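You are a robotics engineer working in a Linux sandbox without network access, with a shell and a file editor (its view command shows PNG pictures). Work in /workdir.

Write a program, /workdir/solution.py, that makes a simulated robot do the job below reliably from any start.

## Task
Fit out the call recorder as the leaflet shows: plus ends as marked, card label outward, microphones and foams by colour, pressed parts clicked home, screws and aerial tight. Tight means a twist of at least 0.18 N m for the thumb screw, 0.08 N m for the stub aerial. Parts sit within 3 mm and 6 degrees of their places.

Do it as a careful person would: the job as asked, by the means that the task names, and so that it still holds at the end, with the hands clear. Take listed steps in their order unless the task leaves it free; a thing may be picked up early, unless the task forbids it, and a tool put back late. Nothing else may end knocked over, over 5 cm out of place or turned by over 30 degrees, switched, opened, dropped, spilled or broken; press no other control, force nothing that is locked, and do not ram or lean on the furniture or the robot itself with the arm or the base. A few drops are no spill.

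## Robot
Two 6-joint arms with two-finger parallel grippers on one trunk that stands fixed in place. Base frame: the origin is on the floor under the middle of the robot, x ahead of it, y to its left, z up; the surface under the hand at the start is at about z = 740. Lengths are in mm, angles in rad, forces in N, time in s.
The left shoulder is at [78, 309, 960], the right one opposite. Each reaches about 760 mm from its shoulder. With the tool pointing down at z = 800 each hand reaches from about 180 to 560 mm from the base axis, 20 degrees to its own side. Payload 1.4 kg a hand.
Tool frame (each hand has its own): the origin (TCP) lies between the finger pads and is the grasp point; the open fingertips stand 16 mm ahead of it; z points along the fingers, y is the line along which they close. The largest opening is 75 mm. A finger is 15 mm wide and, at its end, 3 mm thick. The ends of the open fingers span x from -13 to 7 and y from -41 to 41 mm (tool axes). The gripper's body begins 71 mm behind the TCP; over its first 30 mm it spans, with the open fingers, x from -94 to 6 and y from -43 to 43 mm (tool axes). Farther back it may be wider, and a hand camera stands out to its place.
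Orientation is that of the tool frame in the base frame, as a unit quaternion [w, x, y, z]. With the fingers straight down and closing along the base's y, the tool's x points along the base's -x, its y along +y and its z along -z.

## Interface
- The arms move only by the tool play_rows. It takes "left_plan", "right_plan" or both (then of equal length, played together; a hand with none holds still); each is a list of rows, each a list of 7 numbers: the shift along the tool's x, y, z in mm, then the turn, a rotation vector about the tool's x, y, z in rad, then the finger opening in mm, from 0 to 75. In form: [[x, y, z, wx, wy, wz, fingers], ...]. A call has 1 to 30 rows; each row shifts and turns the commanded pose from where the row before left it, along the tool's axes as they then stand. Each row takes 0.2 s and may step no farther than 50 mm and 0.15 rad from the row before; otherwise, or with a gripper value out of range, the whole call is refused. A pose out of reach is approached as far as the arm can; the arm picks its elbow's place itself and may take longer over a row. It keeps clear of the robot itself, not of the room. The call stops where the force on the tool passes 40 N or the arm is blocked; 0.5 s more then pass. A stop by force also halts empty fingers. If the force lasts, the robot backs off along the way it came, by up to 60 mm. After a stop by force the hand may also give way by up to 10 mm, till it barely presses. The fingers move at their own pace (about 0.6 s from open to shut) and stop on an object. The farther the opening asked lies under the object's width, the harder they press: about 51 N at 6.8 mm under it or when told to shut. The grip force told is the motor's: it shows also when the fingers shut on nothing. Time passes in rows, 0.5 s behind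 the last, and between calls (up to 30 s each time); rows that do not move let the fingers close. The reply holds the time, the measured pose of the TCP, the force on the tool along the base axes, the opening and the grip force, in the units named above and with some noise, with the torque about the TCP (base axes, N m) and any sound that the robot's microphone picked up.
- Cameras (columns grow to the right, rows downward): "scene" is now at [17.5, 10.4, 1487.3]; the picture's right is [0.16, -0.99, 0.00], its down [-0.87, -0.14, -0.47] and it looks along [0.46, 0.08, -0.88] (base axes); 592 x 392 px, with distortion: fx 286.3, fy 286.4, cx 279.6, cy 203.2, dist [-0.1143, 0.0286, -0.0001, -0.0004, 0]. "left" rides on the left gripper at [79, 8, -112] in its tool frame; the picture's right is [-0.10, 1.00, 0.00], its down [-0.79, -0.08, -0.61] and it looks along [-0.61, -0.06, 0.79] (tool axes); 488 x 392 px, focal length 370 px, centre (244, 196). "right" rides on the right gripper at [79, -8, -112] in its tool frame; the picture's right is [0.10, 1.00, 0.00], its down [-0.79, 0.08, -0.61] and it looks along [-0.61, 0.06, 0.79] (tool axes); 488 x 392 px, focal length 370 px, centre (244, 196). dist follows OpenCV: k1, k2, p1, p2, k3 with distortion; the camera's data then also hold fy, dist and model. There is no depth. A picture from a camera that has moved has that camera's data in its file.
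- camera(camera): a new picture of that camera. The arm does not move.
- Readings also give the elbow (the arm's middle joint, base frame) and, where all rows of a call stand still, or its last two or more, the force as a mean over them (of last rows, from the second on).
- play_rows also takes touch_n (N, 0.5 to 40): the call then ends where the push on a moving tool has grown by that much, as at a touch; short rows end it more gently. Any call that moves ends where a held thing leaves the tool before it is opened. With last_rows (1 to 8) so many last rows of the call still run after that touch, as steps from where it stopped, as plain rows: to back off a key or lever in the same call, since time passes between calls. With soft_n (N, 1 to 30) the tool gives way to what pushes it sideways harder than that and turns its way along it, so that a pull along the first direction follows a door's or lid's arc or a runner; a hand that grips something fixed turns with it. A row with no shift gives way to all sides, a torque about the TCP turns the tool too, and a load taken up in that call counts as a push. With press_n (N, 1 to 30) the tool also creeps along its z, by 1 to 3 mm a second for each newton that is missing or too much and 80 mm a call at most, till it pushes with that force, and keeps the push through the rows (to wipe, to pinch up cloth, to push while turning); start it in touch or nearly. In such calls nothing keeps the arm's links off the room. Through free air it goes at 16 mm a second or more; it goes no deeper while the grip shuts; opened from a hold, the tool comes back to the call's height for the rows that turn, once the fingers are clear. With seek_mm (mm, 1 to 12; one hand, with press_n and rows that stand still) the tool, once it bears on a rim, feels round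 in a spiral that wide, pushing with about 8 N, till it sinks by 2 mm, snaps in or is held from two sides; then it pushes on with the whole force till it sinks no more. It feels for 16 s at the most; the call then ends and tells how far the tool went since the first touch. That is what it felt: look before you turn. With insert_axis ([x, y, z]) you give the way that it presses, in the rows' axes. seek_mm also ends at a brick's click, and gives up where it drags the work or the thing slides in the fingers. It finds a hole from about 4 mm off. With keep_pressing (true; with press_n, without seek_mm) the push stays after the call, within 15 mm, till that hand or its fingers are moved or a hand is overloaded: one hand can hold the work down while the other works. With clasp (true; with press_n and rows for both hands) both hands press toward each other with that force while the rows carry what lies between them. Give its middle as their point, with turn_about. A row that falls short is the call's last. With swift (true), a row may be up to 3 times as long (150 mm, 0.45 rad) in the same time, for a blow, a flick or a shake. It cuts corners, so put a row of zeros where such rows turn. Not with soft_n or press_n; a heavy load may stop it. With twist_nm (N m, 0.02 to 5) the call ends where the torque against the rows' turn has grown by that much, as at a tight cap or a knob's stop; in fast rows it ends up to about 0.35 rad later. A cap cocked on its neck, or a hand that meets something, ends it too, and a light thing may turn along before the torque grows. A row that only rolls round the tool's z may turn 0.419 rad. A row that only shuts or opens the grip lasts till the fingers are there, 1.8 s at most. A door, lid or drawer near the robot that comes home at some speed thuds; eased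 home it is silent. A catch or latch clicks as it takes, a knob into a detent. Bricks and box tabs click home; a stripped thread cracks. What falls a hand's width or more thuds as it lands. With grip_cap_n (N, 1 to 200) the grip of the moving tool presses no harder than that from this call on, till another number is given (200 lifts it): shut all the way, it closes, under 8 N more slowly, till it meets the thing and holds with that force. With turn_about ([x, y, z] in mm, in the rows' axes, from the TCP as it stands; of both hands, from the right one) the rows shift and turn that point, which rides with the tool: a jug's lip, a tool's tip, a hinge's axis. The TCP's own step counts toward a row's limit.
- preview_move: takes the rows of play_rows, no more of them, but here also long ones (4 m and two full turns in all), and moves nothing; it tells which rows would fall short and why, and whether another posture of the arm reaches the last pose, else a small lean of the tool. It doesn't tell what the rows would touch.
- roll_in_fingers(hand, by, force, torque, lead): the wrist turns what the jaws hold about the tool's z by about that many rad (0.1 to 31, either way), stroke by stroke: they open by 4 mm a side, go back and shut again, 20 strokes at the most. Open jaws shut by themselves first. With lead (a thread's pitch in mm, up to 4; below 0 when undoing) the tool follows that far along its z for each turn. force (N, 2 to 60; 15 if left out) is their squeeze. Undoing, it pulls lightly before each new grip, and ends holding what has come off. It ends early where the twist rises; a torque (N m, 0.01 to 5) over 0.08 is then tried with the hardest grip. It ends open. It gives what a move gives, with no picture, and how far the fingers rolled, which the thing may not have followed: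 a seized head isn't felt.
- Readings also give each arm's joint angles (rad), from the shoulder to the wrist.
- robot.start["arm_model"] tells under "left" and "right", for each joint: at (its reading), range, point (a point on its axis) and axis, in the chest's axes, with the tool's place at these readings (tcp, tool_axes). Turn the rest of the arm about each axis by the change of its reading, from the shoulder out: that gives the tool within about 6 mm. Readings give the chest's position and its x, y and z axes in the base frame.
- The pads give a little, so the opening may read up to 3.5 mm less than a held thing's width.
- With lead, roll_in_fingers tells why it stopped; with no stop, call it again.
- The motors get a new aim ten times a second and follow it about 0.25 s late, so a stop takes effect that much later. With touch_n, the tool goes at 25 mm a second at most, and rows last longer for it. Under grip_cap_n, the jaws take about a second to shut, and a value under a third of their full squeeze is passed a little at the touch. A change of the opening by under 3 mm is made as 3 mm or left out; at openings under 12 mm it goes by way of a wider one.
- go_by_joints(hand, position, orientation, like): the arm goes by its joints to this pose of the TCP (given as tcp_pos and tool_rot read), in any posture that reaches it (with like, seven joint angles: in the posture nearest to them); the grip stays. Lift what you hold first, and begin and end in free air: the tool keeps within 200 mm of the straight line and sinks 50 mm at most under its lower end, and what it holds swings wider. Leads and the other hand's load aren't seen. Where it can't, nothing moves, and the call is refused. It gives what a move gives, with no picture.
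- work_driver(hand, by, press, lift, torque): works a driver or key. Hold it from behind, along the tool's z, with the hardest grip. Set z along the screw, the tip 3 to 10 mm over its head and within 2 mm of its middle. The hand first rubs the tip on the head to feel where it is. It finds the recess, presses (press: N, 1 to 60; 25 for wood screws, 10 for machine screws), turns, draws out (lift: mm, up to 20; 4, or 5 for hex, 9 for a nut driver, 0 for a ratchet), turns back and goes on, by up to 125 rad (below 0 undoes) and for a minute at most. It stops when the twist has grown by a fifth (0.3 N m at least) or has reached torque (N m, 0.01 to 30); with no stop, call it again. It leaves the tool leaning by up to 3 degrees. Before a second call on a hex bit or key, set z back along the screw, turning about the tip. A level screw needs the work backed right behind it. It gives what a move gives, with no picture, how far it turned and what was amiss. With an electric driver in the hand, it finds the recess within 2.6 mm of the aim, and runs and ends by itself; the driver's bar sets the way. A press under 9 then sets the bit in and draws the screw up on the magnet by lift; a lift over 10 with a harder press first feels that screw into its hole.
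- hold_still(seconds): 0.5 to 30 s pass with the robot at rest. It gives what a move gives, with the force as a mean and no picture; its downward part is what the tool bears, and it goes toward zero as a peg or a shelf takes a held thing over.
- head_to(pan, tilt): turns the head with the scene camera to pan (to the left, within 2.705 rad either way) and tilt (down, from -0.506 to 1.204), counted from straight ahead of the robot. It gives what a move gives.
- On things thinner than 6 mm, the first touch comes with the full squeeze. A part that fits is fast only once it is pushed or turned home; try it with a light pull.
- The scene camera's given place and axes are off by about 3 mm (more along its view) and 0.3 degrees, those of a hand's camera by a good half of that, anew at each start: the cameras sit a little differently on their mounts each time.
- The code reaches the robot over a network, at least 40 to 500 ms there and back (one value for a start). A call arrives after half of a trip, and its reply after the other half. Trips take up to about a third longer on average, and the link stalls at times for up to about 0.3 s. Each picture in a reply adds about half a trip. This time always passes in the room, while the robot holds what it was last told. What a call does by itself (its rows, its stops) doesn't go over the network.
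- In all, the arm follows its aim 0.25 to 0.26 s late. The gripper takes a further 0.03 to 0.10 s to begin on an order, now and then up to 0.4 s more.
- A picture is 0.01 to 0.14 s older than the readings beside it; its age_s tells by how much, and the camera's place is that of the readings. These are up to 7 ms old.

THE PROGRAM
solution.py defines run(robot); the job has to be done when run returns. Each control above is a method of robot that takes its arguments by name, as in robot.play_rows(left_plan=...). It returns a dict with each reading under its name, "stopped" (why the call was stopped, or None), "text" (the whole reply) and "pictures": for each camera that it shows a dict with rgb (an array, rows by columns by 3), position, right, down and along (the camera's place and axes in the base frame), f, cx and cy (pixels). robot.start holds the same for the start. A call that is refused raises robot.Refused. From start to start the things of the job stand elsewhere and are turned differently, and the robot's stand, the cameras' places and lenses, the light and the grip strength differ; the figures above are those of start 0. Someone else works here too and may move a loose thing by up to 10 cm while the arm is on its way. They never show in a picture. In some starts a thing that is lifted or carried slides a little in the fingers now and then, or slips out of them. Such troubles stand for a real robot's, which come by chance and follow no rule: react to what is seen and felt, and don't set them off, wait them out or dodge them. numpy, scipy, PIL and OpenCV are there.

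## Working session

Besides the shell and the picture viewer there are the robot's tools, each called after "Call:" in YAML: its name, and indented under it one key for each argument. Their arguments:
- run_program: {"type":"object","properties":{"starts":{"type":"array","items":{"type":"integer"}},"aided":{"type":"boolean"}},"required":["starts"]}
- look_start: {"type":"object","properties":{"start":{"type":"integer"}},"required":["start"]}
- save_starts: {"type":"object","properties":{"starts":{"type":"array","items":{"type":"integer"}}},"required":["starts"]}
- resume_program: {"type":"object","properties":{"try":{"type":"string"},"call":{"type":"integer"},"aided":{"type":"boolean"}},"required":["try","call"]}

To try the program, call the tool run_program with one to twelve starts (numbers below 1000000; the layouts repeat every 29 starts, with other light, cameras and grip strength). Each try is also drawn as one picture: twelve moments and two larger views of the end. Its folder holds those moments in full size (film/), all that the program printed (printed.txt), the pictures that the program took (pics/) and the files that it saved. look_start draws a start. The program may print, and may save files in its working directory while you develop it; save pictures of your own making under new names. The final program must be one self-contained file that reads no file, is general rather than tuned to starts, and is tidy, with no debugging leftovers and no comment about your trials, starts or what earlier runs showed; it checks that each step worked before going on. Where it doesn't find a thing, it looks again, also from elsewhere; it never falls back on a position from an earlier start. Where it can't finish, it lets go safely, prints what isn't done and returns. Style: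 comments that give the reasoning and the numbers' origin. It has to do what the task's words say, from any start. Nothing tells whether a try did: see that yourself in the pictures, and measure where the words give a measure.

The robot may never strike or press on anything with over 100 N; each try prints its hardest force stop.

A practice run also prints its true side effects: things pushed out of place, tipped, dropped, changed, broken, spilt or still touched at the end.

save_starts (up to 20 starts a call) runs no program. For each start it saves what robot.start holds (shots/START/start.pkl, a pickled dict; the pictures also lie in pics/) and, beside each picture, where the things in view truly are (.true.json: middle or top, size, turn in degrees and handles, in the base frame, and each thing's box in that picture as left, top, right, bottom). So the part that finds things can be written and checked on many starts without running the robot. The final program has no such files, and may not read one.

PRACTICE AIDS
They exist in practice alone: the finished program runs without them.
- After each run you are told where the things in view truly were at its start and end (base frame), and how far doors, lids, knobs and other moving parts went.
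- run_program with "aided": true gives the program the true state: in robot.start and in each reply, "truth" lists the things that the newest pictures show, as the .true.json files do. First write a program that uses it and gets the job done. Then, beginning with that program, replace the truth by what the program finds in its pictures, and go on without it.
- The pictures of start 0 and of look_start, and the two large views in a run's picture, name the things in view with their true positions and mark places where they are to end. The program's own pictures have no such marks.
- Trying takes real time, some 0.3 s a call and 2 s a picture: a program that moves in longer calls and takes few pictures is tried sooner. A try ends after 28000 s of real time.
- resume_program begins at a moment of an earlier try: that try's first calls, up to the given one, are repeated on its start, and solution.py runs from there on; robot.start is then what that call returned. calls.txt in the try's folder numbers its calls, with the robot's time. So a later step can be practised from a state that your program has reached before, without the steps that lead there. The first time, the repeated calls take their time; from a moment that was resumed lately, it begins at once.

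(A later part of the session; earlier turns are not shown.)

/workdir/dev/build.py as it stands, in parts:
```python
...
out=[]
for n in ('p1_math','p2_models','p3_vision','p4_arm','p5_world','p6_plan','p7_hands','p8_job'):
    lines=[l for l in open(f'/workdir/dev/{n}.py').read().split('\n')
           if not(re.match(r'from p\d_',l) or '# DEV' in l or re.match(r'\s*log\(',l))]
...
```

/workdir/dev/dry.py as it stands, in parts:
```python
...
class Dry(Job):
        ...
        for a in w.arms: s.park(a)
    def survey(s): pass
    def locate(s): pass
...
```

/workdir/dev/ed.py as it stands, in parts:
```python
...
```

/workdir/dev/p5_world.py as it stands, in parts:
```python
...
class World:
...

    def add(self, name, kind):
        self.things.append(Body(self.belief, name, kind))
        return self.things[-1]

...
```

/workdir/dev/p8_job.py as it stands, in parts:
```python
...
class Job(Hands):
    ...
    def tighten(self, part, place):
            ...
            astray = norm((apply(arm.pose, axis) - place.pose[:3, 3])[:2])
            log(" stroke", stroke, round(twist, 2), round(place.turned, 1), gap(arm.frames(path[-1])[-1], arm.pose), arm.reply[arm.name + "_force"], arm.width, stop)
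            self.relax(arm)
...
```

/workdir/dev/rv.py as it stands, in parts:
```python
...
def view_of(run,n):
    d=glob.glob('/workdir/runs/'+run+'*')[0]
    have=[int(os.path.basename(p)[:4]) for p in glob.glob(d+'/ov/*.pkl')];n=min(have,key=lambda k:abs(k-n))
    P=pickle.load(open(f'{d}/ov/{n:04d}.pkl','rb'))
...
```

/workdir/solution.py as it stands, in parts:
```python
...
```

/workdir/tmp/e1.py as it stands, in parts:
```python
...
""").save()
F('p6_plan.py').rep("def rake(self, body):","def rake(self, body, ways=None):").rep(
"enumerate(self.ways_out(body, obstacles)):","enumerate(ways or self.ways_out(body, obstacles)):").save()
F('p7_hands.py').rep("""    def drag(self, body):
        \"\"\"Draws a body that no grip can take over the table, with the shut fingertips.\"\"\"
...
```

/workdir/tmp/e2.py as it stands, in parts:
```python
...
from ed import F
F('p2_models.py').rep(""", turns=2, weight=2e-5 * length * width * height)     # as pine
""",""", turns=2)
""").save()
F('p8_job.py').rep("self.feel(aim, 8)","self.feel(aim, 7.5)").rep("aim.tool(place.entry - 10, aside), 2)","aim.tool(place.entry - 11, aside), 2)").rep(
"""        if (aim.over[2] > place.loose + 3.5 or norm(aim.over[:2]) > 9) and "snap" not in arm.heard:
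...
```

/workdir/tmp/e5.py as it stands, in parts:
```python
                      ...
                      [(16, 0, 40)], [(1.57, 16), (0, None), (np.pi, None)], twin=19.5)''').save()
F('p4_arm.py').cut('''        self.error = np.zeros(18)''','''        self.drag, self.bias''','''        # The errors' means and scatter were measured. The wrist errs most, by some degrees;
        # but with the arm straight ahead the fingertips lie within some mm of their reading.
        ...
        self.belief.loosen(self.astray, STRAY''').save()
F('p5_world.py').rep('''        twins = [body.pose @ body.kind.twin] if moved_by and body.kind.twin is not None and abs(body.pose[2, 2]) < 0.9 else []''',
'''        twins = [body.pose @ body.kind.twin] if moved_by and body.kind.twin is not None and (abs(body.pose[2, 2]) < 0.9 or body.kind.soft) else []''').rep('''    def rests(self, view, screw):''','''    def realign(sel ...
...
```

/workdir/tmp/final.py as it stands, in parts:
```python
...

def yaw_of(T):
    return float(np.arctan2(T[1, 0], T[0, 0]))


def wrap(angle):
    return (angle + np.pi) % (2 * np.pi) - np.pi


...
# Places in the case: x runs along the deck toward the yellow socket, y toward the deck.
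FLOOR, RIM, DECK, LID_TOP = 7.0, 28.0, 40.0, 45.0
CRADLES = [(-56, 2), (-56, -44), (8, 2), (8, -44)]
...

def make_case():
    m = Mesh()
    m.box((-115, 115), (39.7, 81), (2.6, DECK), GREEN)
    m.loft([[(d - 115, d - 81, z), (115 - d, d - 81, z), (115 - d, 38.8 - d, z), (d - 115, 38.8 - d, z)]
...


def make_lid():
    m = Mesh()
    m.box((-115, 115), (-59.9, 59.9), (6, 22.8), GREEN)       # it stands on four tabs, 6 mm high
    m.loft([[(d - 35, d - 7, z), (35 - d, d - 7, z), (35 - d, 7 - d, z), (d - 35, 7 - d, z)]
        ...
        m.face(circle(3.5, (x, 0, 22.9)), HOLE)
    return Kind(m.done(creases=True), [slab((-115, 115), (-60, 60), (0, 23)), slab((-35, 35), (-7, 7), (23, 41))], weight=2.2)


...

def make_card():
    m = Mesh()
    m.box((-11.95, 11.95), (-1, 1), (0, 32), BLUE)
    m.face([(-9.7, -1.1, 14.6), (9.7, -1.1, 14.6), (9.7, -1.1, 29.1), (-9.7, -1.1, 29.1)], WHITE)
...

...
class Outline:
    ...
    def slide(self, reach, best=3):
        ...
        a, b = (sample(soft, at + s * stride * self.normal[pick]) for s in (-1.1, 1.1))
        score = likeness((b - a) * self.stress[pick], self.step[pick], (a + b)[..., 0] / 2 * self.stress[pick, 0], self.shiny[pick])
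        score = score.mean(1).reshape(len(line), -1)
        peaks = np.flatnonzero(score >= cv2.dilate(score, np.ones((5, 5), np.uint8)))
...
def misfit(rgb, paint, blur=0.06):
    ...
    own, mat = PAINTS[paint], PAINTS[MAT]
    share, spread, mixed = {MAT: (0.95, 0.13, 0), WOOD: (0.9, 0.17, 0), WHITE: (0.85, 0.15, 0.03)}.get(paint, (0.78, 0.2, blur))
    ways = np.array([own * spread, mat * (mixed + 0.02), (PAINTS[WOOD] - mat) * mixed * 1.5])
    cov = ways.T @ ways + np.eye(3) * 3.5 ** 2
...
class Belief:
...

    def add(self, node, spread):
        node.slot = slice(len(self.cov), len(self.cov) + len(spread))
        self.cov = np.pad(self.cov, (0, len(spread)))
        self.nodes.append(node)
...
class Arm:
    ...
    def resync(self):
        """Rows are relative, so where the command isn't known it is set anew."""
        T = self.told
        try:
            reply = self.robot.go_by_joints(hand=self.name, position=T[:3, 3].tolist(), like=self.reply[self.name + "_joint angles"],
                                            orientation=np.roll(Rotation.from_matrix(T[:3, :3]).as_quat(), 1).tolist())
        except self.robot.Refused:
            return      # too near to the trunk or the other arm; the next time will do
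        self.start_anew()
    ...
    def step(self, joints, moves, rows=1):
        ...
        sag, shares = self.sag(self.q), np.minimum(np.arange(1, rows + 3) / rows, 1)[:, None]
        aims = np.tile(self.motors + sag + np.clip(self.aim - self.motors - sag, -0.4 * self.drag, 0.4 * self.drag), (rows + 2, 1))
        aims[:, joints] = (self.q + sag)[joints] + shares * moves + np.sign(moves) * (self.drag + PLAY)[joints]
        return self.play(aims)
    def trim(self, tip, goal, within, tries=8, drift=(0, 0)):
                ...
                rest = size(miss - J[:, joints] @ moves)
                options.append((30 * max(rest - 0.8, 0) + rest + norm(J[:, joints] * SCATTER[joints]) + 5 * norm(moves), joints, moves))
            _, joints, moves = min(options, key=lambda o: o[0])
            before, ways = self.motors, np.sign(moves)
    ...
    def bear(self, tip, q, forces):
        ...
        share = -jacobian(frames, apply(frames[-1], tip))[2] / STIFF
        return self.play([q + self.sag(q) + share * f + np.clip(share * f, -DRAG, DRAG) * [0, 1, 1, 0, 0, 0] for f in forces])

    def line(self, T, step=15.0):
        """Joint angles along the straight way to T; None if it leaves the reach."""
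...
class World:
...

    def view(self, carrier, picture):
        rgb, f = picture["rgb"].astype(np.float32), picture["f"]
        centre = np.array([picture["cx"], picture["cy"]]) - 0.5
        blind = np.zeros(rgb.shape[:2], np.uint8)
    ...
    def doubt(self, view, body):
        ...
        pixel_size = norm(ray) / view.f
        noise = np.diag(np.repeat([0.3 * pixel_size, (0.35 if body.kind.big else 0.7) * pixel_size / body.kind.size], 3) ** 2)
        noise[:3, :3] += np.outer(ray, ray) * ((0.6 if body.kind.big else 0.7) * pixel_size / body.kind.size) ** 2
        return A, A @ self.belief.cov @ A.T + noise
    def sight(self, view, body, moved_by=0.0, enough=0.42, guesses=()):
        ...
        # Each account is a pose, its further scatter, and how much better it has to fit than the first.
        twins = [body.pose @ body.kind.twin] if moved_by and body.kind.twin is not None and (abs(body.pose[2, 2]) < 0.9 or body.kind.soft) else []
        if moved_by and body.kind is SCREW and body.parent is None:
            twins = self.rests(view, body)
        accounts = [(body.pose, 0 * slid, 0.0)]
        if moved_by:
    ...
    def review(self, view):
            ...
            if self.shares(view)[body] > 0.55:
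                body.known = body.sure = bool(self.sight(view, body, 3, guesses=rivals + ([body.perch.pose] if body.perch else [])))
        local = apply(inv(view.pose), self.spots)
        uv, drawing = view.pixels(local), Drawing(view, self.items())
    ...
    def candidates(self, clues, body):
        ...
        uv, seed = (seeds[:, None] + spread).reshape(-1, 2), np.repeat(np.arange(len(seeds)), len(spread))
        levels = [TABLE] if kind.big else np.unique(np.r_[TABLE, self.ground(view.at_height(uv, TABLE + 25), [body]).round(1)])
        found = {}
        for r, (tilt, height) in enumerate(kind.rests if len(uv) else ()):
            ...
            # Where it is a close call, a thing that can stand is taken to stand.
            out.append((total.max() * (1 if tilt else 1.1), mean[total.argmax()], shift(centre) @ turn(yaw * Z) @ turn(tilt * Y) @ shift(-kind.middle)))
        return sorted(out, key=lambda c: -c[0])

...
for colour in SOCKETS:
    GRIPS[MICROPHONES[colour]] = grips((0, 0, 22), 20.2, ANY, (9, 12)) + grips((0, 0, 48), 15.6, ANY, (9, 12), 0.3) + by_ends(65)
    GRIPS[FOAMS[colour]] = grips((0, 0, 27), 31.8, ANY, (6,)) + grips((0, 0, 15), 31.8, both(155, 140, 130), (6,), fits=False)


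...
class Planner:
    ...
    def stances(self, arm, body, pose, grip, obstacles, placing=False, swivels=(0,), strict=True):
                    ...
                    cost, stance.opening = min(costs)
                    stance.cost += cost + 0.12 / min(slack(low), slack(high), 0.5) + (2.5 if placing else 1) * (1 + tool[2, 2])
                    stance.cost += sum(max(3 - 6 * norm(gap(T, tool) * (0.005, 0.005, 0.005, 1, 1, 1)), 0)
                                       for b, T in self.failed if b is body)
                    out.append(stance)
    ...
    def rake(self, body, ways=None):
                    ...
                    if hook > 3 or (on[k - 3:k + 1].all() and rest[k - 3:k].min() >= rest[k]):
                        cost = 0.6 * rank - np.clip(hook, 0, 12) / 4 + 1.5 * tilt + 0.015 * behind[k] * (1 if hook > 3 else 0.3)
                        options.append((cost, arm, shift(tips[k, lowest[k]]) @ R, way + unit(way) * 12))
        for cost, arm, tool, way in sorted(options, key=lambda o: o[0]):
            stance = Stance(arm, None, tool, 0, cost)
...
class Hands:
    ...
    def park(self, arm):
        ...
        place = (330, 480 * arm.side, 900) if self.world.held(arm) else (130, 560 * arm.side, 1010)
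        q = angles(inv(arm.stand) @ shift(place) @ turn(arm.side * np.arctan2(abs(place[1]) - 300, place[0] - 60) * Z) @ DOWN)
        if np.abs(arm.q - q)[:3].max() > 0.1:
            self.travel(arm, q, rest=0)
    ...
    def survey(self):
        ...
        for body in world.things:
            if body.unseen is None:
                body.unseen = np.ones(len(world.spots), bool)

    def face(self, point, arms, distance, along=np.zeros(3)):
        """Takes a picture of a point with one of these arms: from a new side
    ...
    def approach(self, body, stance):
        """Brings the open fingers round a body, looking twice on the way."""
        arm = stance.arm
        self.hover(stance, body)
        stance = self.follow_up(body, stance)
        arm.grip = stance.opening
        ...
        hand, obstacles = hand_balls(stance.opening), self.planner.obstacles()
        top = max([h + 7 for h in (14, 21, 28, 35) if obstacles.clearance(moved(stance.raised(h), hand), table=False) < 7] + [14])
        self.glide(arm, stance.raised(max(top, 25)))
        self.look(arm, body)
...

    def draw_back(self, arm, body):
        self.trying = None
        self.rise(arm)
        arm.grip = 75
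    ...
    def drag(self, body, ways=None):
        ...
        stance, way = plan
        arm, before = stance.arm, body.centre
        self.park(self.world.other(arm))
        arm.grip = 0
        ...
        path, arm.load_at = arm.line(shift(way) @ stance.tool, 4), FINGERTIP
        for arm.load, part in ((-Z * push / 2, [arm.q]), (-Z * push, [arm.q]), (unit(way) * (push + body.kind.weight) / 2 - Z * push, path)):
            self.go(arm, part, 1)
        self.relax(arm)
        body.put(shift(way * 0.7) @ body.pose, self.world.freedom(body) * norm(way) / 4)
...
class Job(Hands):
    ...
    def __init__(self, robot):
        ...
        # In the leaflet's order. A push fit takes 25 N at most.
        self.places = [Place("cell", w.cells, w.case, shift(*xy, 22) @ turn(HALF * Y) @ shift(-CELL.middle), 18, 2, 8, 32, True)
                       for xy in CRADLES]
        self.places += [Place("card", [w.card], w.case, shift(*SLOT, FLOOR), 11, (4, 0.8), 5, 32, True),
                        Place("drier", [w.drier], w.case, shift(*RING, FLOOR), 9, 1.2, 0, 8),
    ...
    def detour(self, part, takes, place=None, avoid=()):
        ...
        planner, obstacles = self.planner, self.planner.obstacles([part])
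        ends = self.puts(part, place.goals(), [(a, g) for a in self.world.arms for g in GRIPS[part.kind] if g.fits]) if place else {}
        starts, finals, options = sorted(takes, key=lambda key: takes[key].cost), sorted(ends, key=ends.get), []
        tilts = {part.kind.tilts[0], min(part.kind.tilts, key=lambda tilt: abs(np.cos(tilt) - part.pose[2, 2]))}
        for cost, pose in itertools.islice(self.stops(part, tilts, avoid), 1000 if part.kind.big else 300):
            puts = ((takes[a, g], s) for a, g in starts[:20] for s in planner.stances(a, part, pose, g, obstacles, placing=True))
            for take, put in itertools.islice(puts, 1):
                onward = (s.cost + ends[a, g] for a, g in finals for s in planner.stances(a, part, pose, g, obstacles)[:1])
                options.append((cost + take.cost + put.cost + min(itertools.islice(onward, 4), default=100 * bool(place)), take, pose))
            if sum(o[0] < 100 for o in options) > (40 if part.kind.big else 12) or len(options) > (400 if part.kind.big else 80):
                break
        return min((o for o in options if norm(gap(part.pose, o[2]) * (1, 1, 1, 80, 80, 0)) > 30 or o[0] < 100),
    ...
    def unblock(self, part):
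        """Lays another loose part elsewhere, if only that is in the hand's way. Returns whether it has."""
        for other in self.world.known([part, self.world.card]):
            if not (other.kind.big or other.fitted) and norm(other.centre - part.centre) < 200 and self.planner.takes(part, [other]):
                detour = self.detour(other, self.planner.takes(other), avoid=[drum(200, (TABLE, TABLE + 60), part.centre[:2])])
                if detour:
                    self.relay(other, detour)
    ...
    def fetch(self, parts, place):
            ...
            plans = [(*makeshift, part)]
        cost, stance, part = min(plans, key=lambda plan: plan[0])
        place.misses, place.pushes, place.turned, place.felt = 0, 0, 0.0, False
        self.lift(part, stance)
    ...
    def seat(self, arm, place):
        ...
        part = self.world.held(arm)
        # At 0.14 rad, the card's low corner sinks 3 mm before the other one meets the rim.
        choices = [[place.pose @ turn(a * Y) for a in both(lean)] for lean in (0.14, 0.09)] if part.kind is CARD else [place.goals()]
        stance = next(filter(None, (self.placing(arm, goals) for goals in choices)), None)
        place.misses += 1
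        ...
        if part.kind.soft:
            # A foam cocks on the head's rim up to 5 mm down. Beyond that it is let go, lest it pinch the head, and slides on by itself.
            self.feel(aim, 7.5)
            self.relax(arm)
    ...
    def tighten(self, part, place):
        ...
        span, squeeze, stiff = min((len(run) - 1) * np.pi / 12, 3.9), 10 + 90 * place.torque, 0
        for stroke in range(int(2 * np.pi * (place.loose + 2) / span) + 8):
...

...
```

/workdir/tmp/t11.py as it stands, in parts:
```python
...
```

```bash
cd /workdir && cp -r dev tmp/dev_bak_036 && cat > tmp/e3.py <<'EOF'
import sys; sys.path.insert(0,'/workdir/dev')
from ed import F
F('p1_math.py').rep("""def yaw_of(T):
    return float(np.arctan2(T[1, 0], T[0, 0]))


def wrap(angle):
    return (angle + np.pi) % (2 * np.pi) - np.pi
""","""def yaw_of(T):  # DEV
    return float(np.arctan2(T[1, 0], T[0, 0]))  # DEV


def wrap(angle):  # DEV
    return (angle + np.pi) % (2 * np.pi) - np.pi  # DEV
""").save()
F('p2_models.py').rep("FLOOR, RIM, DECK, LID_TOP = 7.0, 28.0, 40.0, 45.0","FLOOR, RIM, DECK = 7.0, 28.0, 40.0").rep(
"def make_case():\n",'def make_case():\n    """The open tray with its fittings, and the deck along one side of it."""\n').rep(
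"def make_lid():\n",'def make_lid():\n    """A plate with a handle, and a hole for each screw."""\n').rep(
"def make_card():\n",'def make_card():\n    """It stands on a short edge, with its label on one face."""\n').rep(
"""    return Kind(m.done(creases=True), [slab((-115, 115), (-60, 60), (0, 23)), slab((-35, 35), (-7, 7), (23, 41))], weight=2.2)
""","""    solids = [slab((-115, 115), (-60, 60), (0, 23)), slab((-35, 35), (-7, 7), (23, 41))]
    return Kind(m.done(creases=True), solids, weight=2.2)
""").save()
F('p3_vision.py').rep("""        score = likeness((b - a) * self.stress[pick], self.step[pick], (a + b)[..., 0] / 2 * self.stress[pick, 0], self.shiny[pick])
""","""        stress = self.stress[pick]
        score = likeness((b - a) * stress, self.step[pick], (a + b)[..., 0] / 2 * self.stress[pick, 0], self.shiny[pick])
""".replace("        stress = self.stress[pick]\n","").replace("(b - a) * stress, self.step[pick], ","(b - a) * self.stress[pick], self.step[pick],\n                         ")).rep(
"""    share, spread, mixed = {MAT: (0.95, 0.13, 0), WOOD: (0.9, 0.17, 0), WHITE: (0.85, 0.15, 0.03)}.get(paint, (0.78, 0.2, blur))
""","""    pale = {MAT: (0.95, 0.13, 0), WOOD: (0.9, 0.17, 0), WHITE: (0.85, 0.15, 0.03)}
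    share, spread, mixed = pale.get(paint, (0.78, 0.2, blur))
""").save()
F('p4_arm.py').rep("""        T = self.told
        try:
            reply = self.robot.go_by_joints(hand=self.name, position=T[:3, 3].tolist(), like=self.reply[self.name + "_joint angles"],
                                            orientation=np.roll(Rotation.from_matrix(T[:3, :3]).as_quat(), 1).tolist())
""","""        T = self.told
        quaternion = np.roll(Rotation.from_matrix(T[:3, :3]).as_quat(), 1)
        try:
            reply = self.robot.go_by_joints(hand=self.name, position=T[:3, 3].tolist(), orientation=quaternion.tolist(),
                                            like=self.reply[self.name + "_joint angles"])
""").rep("""        aims = np.tile(self.motors + sag + np.clip(self.aim - self.motors - sag, -0.4 * self.drag, 0.4 * self.drag), (rows + 2, 1))
""","""        lead = np.clip(self.aim - self.motors - sag, -0.4 * self.drag, 0.4 * self.drag)
        aims = np.tile(self.motors + sag + lead, (rows + 2, 1))
""").rep("""                options.append((30 * max(rest - 0.8, 0) + rest + norm(J[:, joints] * SCATTER[joints]) + 5 * norm(moves), joints, moves))
""","""                cost = 30 * max(rest - 0.8, 0) + rest + norm(J[:, joints] * SCATTER[joints]) + 5 * norm(moves)
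                options.append((cost, joints, moves))
""").rep("""        return self.play([q + self.sag(q) + share * f + np.clip(share * f, -DRAG, DRAG) * [0, 1, 1, 0, 0, 0] for f in forces])
""","""        return self.play([q + self.sag(q) + share * f + np.clip(share * f, -DRAG, DRAG) * [0, 1, 1, 0, 0, 0]
                          for f in forces])
""").rep("""    def add(self, node, spread):
""","""    def add(self, node, spread):
        \"\"\"Gives a node its slot among the errors, which scatter by `spread`.\"\"\"
""").save()
F('p5_world.py').rep("""        noise = np.diag(np.repeat([0.3 * pixel_size, (0.35 if body.kind.big else 0.7) * pixel_size / body.kind.size], 3) ** 2)
""","""        tilt = (0.35 if body.kind.big else 0.7) * pixel_size / body.kind.size
        noise = np.diag(np.repeat([0.3 * pixel_size, tilt], 3) ** 2)
""").rep("""        twins = [body.pose @ body.kind.twin] if moved_by and body.kind.twin is not None and (abs(body.pose[2, 2]) < 0.9 or body.kind.soft) else []
        if moved_by and body.kind is SCREW and body.parent is None:
            twins = self.rests(view, body)
""","""        twins = []
        if moved_by and body.kind is SCREW and body.parent is None:
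            twins = self.rests(view, body)
        elif moved_by and body.kind.twin is not None and (abs(body.pose[2, 2]) < 0.9 or body.kind.soft):
            twins = [body.pose @ body.kind.twin]
""").rep("""                body.known = body.sure = bool(self.sight(view, body, 3, guesses=rivals + ([body.perch.pose] if body.perch else [])))
""","""                guesses = rivals + ([body.perch.pose] if body.perch else [])
                body.known = body.sure = bool(self.sight(view, body, 3, guesses=guesses))
""").rep("""        levels = [TABLE] if kind.big else np.unique(np.r_[TABLE, self.ground(view.at_height(uv, TABLE + 25), [body]).round(1)])
""","""        tops = [] if kind.big else self.ground(view.at_height(uv, TABLE + 25), [body]).round(1)
        levels = np.unique(np.r_[TABLE, tops])
""").rep("""            out.append((total.max() * (1 if tilt else 1.1), mean[total.argmax()], shift(centre) @ turn(yaw * Z) @ turn(tilt * Y) @ shift(-kind.middle)))
""","""            pose = shift(centre) @ turn(yaw * Z) @ turn(tilt * Y) @ shift(-kind.middle)
            out.append((total.max() * (1 if tilt else 1.1), mean[total.argmax()], pose))
""").rep("""    def view(self, carrier, picture):
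""","""    def view(self, carrier, picture):
        \"\"\"Frees a picture of its distortion and colour cast, and notes where the robot is in it.\"\"\"
""").save()
F('p6_plan.py').rep("""    GRIPS[MICROPHONES[colour]] = grips((0, 0, 22), 20.2, ANY, (9, 12)) + grips((0, 0, 48), 15.6, ANY, (9, 12), 0.3) + by_ends(65)
    GRIPS[FOAMS[colour]] = grips((0, 0, 27), 31.8, ANY, (6,)) + grips((0, 0, 15), 31.8, both(155, 140, 130), (6,), fits=False)
""","""    GRIPS[MICROPHONES[colour]] = (grips((0, 0, 22), 20.2, ANY, (9, 12)) + grips((0, 0, 48), 15.6, ANY, (9, 12), 0.3)
                                  + by_ends(65))
    GRIPS[FOAMS[colour]] = (grips((0, 0, 27), 31.8, ANY, (6,))
                            + grips((0, 0, 15), 31.8, both(155, 140, 130), (6,), fits=False))
""").rep("""                    stance.cost += cost + 0.12 / min(slack(low), slack(high), 0.5) + (2.5 if placing else 1) * (1 + tool[2, 2])
""","""                    stance.cost += cost + 0.12 / min(slack(low), slack(high), 0.5)
                    stance.cost += (2.5 if placing else 1) * (1 + tool[2, 2])
""").rep("""                        cost = 0.6 * rank - np.clip(hook, 0, 12) / 4 + 1.5 * tilt + 0.015 * behind[k] * (1 if hook > 3 else 0.3)
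""","""                        cost = 0.6 * rank - np.clip(hook, 0, 12) / 4 + 1.5 * tilt
                        cost += 0.015 * behind[k] * (1 if hook > 3 else 0.3)
""").save()
F('p7_hands.py').rep("""        q = angles(inv(arm.stand) @ shift(place) @ turn(arm.side * np.arctan2(abs(place[1]) - 300, place[0] - 60) * Z) @ DOWN)
""","""        swing = arm.side * np.arctan2(abs(place[1]) - 300, place[0] - 60)
        q = angles(inv(arm.stand) @ shift(place) @ turn(swing * Z) @ DOWN)
""").rep("""        top = max([h + 7 for h in (14, 21, 28, 35) if obstacles.clearance(moved(stance.raised(h), hand), table=False) < 7] + [14])
""","""        top = max((h + 7 for h in (14, 21, 28, 35) if obstacles.clearance(moved(stance.raised(h), hand), table=False) < 7),
                  default=14)
""").rep("""        for arm.load, part in ((-Z * push / 2, [arm.q]), (-Z * push, [arm.q]), (unit(way) * (push + body.kind.weight) / 2 - Z * push, path)):
            self.go(arm, part, 1)
""","""        pull = unit(way) * (push + body.kind.weight) / 2
        for arm.load, leg in ((-Z * push / 2, [arm.q]), (-Z * push, [arm.q]), (pull - Z * push, path)):
            self.go(arm, leg, 1)
""").rep("""        arm, before = stance.arm, body.centre
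""","""        arm = stance.arm
        before = body.centre  # DEV
""").rep("""    def draw_back(self, arm, body):
""","""    def draw_back(self, arm, body):
        \"\"\"Rises from a body that the hand has left, and measures it.\"\"\"
""").rep("""            if body.unseen is None:
                body.unseen = np.ones(len(world.spots), bool)
""","""            if body.unseen is None:
                body.unseen = np.ones(len(world.spots), bool)
        return True
""").save()
F('p8_job.py').rep("""        self.places = [Place("cell", w.cells, w.case, shift(*xy, 22) @ turn(HALF * Y) @ shift(-CELL.middle), 18, 2, 8, 32, True)
                       for xy in CRADLES]
""","""        lying = turn(HALF * Y) @ shift(-CELL.middle)        # all four plus marks are on the cradles' +x side
        self.places = [Place("cell", w.cells, w.case, shift(*xy, 22) @ lying, 18, 2, 8, 32, True) for xy in CRADLES]
""").rep("""        ends = self.puts(part, place.goals(), [(a, g) for a in self.world.arms for g in GRIPS[part.kind] if g.fits]) if place else {}
""","""        fitting = [(arm, grip) for arm in self.world.arms for grip in GRIPS[part.kind] if grip.fits]
        ends = self.puts(part, place.goals(), fitting) if place else {}
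""").rep("""        for cost, pose in itertools.islice(self.stops(part, tilts, avoid), 1000 if part.kind.big else 300):
            puts = ((takes[a, g], s) for a, g in starts[:20] for s in planner.stances(a, part, pose, g, obstacles, placing=True))
""","""        poses, enough, most = (1000, 40, 400) if part.kind.big else (300, 12, 80)       # bounds on the time spent
        for cost, pose in itertools.islice(self.stops(part, tilts, avoid), poses):
            puts = ((takes[a, g], s) for a, g in starts[:20]
                    for s in planner.stances(a, part, pose, g, obstacles, placing=True))
""").rep("""                options.append((cost + take.cost + put.cost + min(itertools.islice(onward, 4), default=100 * bool(place)), take, pose))
            if sum(o[0] < 100 for o in options) > (40 if part.kind.big else 12) or len(options) > (400 if part.kind.big else 80):
""","""                rest = min(itertools.islice(onward, 4), default=100 * bool(place))
                options.append((cost + take.cost + put.cost + rest, take, pose))
            if sum(o[0] < 100 for o in options) > enough or len(options) > most:
""").rep("""        for other in self.world.known([part, self.world.card]):
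            if not (other.kind.big or other.fitted) and norm(other.centre - part.centre) < 200 and self.planner.takes(part, [other]):
                detour = self.detour(other, self.planner.takes(other), avoid=[drum(200, (TABLE, TABLE + 60), part.centre[:2])])
""","""        near = drum(200, (TABLE, TABLE + 60), part.centre[:2])
        for other in self.world.known([part, self.world.card]):
            loose = not (other.kind.big or other.fitted)
            if loose and norm(other.centre - part.centre) < 200 and self.planner.takes(part, [other]):
                detour = self.detour(other, self.planner.takes(other), avoid=[near])
""").rep("""        # At 0.14 rad, the card's low corner sinks 3 mm before the other one meets the rim.
        choices = [[place.pose @ turn(a * Y) for a in both(lean)] for lean in (0.14, 0.09)] if part.kind is CARD else [place.goals()]
""","""        choices = [place.goals()]
        if part.kind is CARD:
            # At 0.14 rad, its low corner sinks 3 mm before the other one meets the rim.
            choices = [[place.pose @ turn(a * Y) for a in both(lean)] for lean in (0.14, 0.09)]
""").rep("""            # A foam cocks on the head's rim up to 5 mm down. Beyond that it is let go, lest it pinch the head, and slides on by itself.
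""","""            # A foam cocks on the head's rim up to 5 mm down. Once it is well beyond
            # that it is let go, lest it pinch the head, and slides on by itself.
""").rep("""        \"\"\"Counts a part as fitted if it has clicked, or is tight and looks so. Where only the pictures can tell, they must have
        shown it within narrower bounds; a part that should have clicked must also have had the full push twice.\"\"\"
""","""        \"\"\"Counts a part as fitted if it has clicked, or is tight and looks so. Where only the pictures
        can tell, they must have shown it within narrower bounds; a part that should have clicked
        must also have had the full push twice.\"\"\"
""").rep("""        cost, stance, part = min(plans, key=lambda plan: plan[0])
        log("=====", place.name, part.name, stance.arm.name, round(cost, 1),""","""        _, stance, part = min(plans, key=lambda plan: plan[0])
        log("=====", place.name, part.name, stance.arm.name, round(_, 1),""").rep("for stroke in range(int(2 * np.pi","for _ in range(int(2 * np.pi").rep('log(" stroke", stroke,','log(" stroke", _,').rep(
"""            path = [q for q in path if q is not None][:9 if stiff else None]       # slipping pads creep off the head
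""","""            path = [q for q in path if q is not None][:9 if stiff else None]       # slipping pads creep off the head
            if not path:
                raise Trouble(f"the {part.name} is out of reach")
""").cut("    def work(self):","        self.persist(self.tidy, 4)","""    def prepare(self):
        \"\"\"One step toward knowing where all things are and having the case within reach. Returns whether it is so.\"\"\"
        self.locate()
        return self.world.case.known and self.place_case()

    def work(self):
        \"\"\"The whole job. Each step builds on those before it, so the work ends at one that can't be done.\"\"\"
        if self.persist(self.survey, 4):
            self.persist(self.prepare, 12)
            for place in self.places:
                if not self.persist(lambda: self.advance(place), 24):
                    break
""").save()
EOF
python tmp/e3.py && python dev/build.py tmp/final.py && python dev/lint.py tmp/final.py; awk 'length>125{print NR": "$0}' tmp/final.py | cut -c1-175; sed -n '/^def make_case/,/^def make_plank/p' tmp/final.py
```

```text
2819 lines
no doc add
def make_case():
    """The open tray with its fittings, and the deck along one side of it."""
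    m = Mesh()
    m.box((-115, 115), (39.7, 81), (2.6, DECK), GREEN)
    m.loft([[(d - 115, d - 81, z), (115 - d, d - 81, z), (115 - d, 38.8 - d, z), (d - 115, 38.8 - d, z)]
            for d, z in ((0, 2.6), (0, RIM), (2.8, RIM), (2.8, FLOOR))], [None, GREEN, GREEN, GREEN, GREY])
    m.lathe([(2.9, DECK), (2.9, 48)], [None, BRASS, BRASS], STUD)
    m.lathe([(12.9, FLOOR), (12.9, 15.3), (9.9, 15.3), (9.9, FLOOR + 0.1)], [None, BLACK, BLACK, BLACK, GREY], RING)
    m.box((51, 81), (-51.5, -40.5), (FLOOR, 19), GREY, sure=False)
    solids = [slab((-115, 115), (39.7, 81), (0, DECK)), slab((-115, 115), (-81, 39), (0, FLOOR)),
              slab((-115, 115), (-81, -78.2), (0, RIM)), slab((-115, 115), (36, 39), (0, RIM)),
              drum(3, (DECK, 49), STUD), drum(13, (FLOOR, 16), RING), slab((51, 81), (-51.5, -40.5), (FLOOR, 20))]
    for s, colour, boss, socket in zip((-1, 1), (RED, YELLOW), BOSSES, SOCKETS.values()):
        m.box((s * 92.15, s * 112.2), (-30.1, -11.9), (FLOOR, RIM + 0.3), GREEN)
        m.face(circle(3.07, (*boss, RIM + 0.4)), HOLE)
        m.face(circle(14, (*socket, DECK + 0.1), 32), colour)
        m.face(circle(6.1, (*socket, DECK + 0.2)), HOLE)
        solids += [slab((s * 112, s * 115), (-81, 39), (0, RIM)), slab((s * 92, s * 113), (-30, -12), (0, RIM))]
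    for x, y in CRADLES:
        m.patch((x + 1.2, x + 12.2), (y - 2, y + 2), FLOOR + 0.1, RED)
        m.patch((x + 4.7, x + 8.7), (y - 5.5, y + 5.5), FLOOR + 0.1, RED)
        for s in (-1, 1):
            m.box((x + s * 26, x + s * 29), (y - 7, y + 7), (FLOOR, 27.7), STEEL, sure=False)
            for t in (-1, 1):
                m.box((x + s * 16.85, x + s * 22.25), (y + t * 13.65, y + t * 15.65), (FLOOR, 21.1), BLACK)
            solids += [slab((x + s * 25, x + s * 29), (y - 7, y + 7), (FLOOR, 28)),
                       slab((x + s * 17, x + s * 22), (y - 15.6, y + 15.6), (FLOOR, 21))]
    return Kind(m.done(creases=True), solids, weight=8.5)


def make_lid():
    """A plate with a handle, and a hole for each screw."""
    m = Mesh()
    m.box((-115, 115), (-59.9, 59.9), (6, 22.8), GREEN)       # it stands on four tabs, 6 mm high
    m.loft([[(d - 35, d - 7, z), (35 - d, d - 7, z), (35 - d, 7 - d, z), (d - 35, 7 - d, z)]
            for d, z in ((0.3, 22.8), (0.3, 39.3), (1.7, 41))], [None, BLACK, BLACK, BLACK])       # the handle
    for x, _ in BOSSES:
        m.face(circle(3.5, (x, 0, 22.9)), HOLE)
    solids = [slab((-115, 115), (-60, 60), (0, 23)), slab((-35, 35), (-7, 7), (23, 41))]
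    return Kind(m.done(creases=True), solids, weight=2.2)


def make_plank(length, width, height, fittings=()):
```

```bash
cd /workdir && cat > tmp/t17.py <<'EOF'
import sys,re,glob; sys.path.insert(0,'/workdir/dev')
from rv import *
tiles=[]
for d in sorted(glob.glob('/workdir/runs/034_start*')):
    run=d.split('/')[-1];L=open(d+'/log.txt').read()
    n1=int(re.search(r'\[(\d+) \d+\] ===== cell',L)[1]);n2=int(re.search(r'\[(\d+) \d+\] check drier True',L)[1])
    ns=sorted(int(p[-8:-4]) for p in glob.glob(d+'/ov/*.pkl'))
    row=[]
    for cand in ([n for n in ns if n<=n1][::-1][:12],[n for n in ns if n<=n2][::-1][:1]):
        best=None
        for n in cand:
            v,P=view_of(run,n)
            if 'case' not in P['things'] or P['cam']=='head': continue
            g=np.stack(np.meshgrid(np.linspace(-120,120,200),np.linspace(85,-85,142)),-1);z=7 if not row else 22
            pts=apply(P['things']['case'],np.concatenate([g,np.full(g.shape[:2]+(1,),z)],-1).reshape(-1,3))
            uv=v.project(pts).reshape(142,200,2).astype(np.float32)
            ok=((uv>0)&(uv<(488,300))).all(-1).mean()
            if best is None or ok>best[0]: best=ok,cv2.remap(np.clip(v.rgb*1.3,0,255).astype(np.uint8),uv[...,0],uv[...,1],cv2.INTER_LINEAR)
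        row.append(best[1])
    t=np.hstack(row);cv2.putText(t,run[9:],(2,12),0,.45,(255,255,0));tiles.append(t)
cv2.imwrite('/workdir/tmp/a.png',np.vstack([np.hstack(tiles[k:k+3]) for k in range(0,12,3)])[:,:,::-1])
EOF
python tmp/t17.py
```

```text
(no output)
```

View /workdir/tmp/a.png

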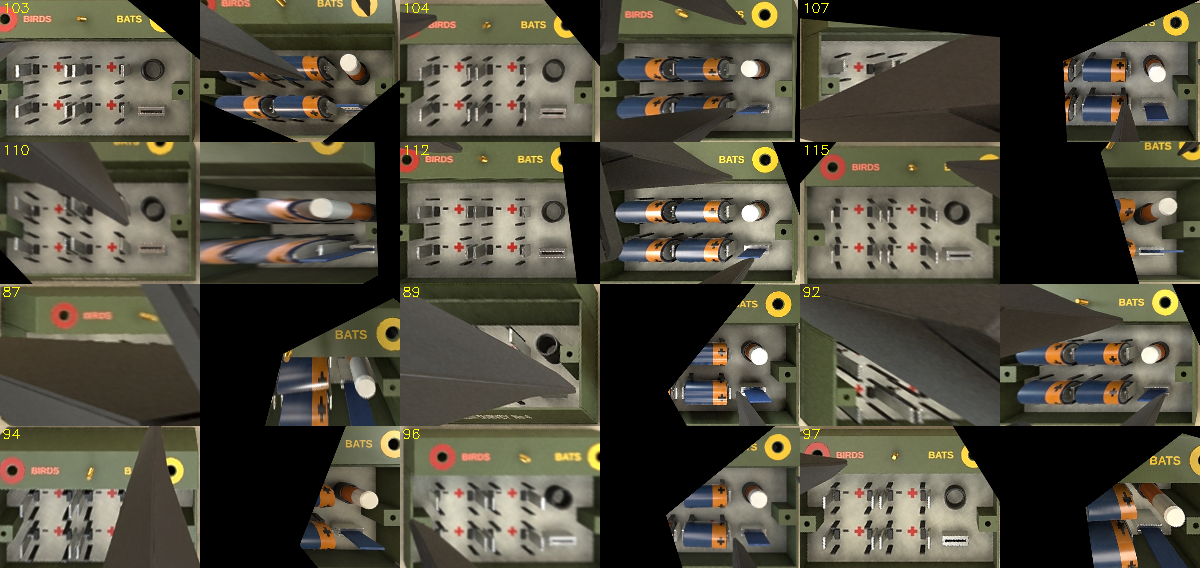

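```bash
cd /workdir && python - <<'EOF'
import sys; sys.path.insert(0,'/workdir/dev')
from ed import F
F('p5_world.py').rep("""    def add(self, name, kind):
""","""    def add(self, name, kind):
        \"\"\"Lists a thing that is still to be found.\"\"\"
""").save()
EOF
python dev/build.py && python dev/lint.py solution.py; python dev/lint.py solution.py | wc -l; grep -n "    def add" -A2 solution.py | head -20; timeout 200 python dev/dry.py 41 | tail -2 | cut -c1-400; cp solution.py tmp/final_036.py
```

```text
2820 lines
no doc add
1
451:    def add(self, mesh, local, owner):
452-        P = apply(local, mesh.points)
453-        N = mesh.normal @ local[:3, :3].T
--
878:    def add(self, node, spread):
879-        """Gives a node its slot among the errors, which scatter by `spread`."""
880-        node.slot = slice(len(self.cov), len(self.cov) + len(spread))
--
1208:    def add(self, name, kind):
1209-        """Lists a thing that is still to be found."""
1210-        self.things.append(Body(self.belief, name, kind))
Not fitted: cell, cell, cell, cell, card, drier, lid, thumb screw, thumb screw, aerial, yellow microphone, red microphone, red foam, yellow foam
41: | case [ 485. -133.] -92 0 s
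```

```bash
cd /workdir && sed -n 440,470p solution.py; sed -i 's/def survey(s): pass/def survey(s): return True/' dev/dry.py; timeout 300 python dev/dry.py 41 | tail -2 | cut -c1-500
```

```text
        self.owner = np.full(shape, -1, np.int16)
        self.rgb = np.empty(shape + (3,), np.float32)
        self.rgb[:] = PAINTS[MAT]
        self.paint = np.full(shape, MAT, np.uint8)
        self.up = view.pose[2, :3]
        back = inv(view.pose)
        for k, (mesh, pose) in enumerate(items):
            self.add(mesh, back @ pose, k)
        for mesh, local in view.robot:
            self.add(mesh, local, -2)

    def add(self, mesh, local, owner):
        P = apply(local, mesh.points)
        N = mesh.normal @ local[:3, :3].T
        first = mesh.start[:-1]
        away = (N * P[first]).sum(1)
        uv = self.f * P[:, :2] / np.maximum(P[:, 2:], 5.0) + self.centre
        size = self.near.shape[::-1]
        low = np.clip(np.floor(np.minimum.reduceat(uv, first)), 0, size).astype(int)
        high = np.clip(np.ceil(np.maximum.reduceat(uv, first)) + 1, 0, size).astype(int)
        nearest, farthest = np.minimum.reduceat(P[:, 2], first), np.maximum.reduceat(P[:, 2], first)
        cut = (nearest < 5) & (owner >= 0)      # large things may reach behind the camera
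        low[cut], high[cut] = 0, size
        shown = (away < -1e-3) & (high > low).all(1) & (np.where(cut, farthest, nearest) > 5)
        colour = PAINTS[mesh.colour] * (mesh.light * (0.64 + 0.36 * N @ self.up))[:, None]    # the light comes from above
        for k in np.flatnonzero(shown):
            (u0, v0), (u1, v1) = low[k], high[k]
            corners = uv[mesh.start[k]:mesh.start[k + 1]]
            if cut[k]:
                corners = ahead(P[mesh.start[k]:mesh.start[k + 1]], 5)
                corners = self.f * corners[:, :2] / corners[:, 2:] + self.centre
The recorder is fitted out.
41: R:c40>0(T) L:c30>0(T) R:case30>30(T) R:c40>0 L:c115>15 R:c30>0 R:c240>40(T) R:c20>0 L:card15 LEAN0101>15 L:drier0>0 L:lid40>40(T) L:lid15>15 R:s10>0(turn16) R:s20>0(turn13) R:aerial0>0(turn16) R:ye29>65 R:re15>16(T) R:re29>65 R:rm0>0 R:ym0>0 | case [ 350. -125.] 180 46 s
```

```bash
cd /workdir && python - <<'EOF'
import sys; sys.path.insert(0,'/workdir/dev')
from ed import F
F('p3_vision.py').rep("""    def add(self, mesh, local, owner):
""","""    def add(self, mesh, local, owner):
        \"\"\"Paints the faces of a mesh, at `local` before the camera, where nothing nearer hides them.\"\"\"
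""").save()
EOF
python dev/build.py && python dev/lint.py solution.py; cp solution.py tmp/final_036.py
```

```text
2821 lines
```

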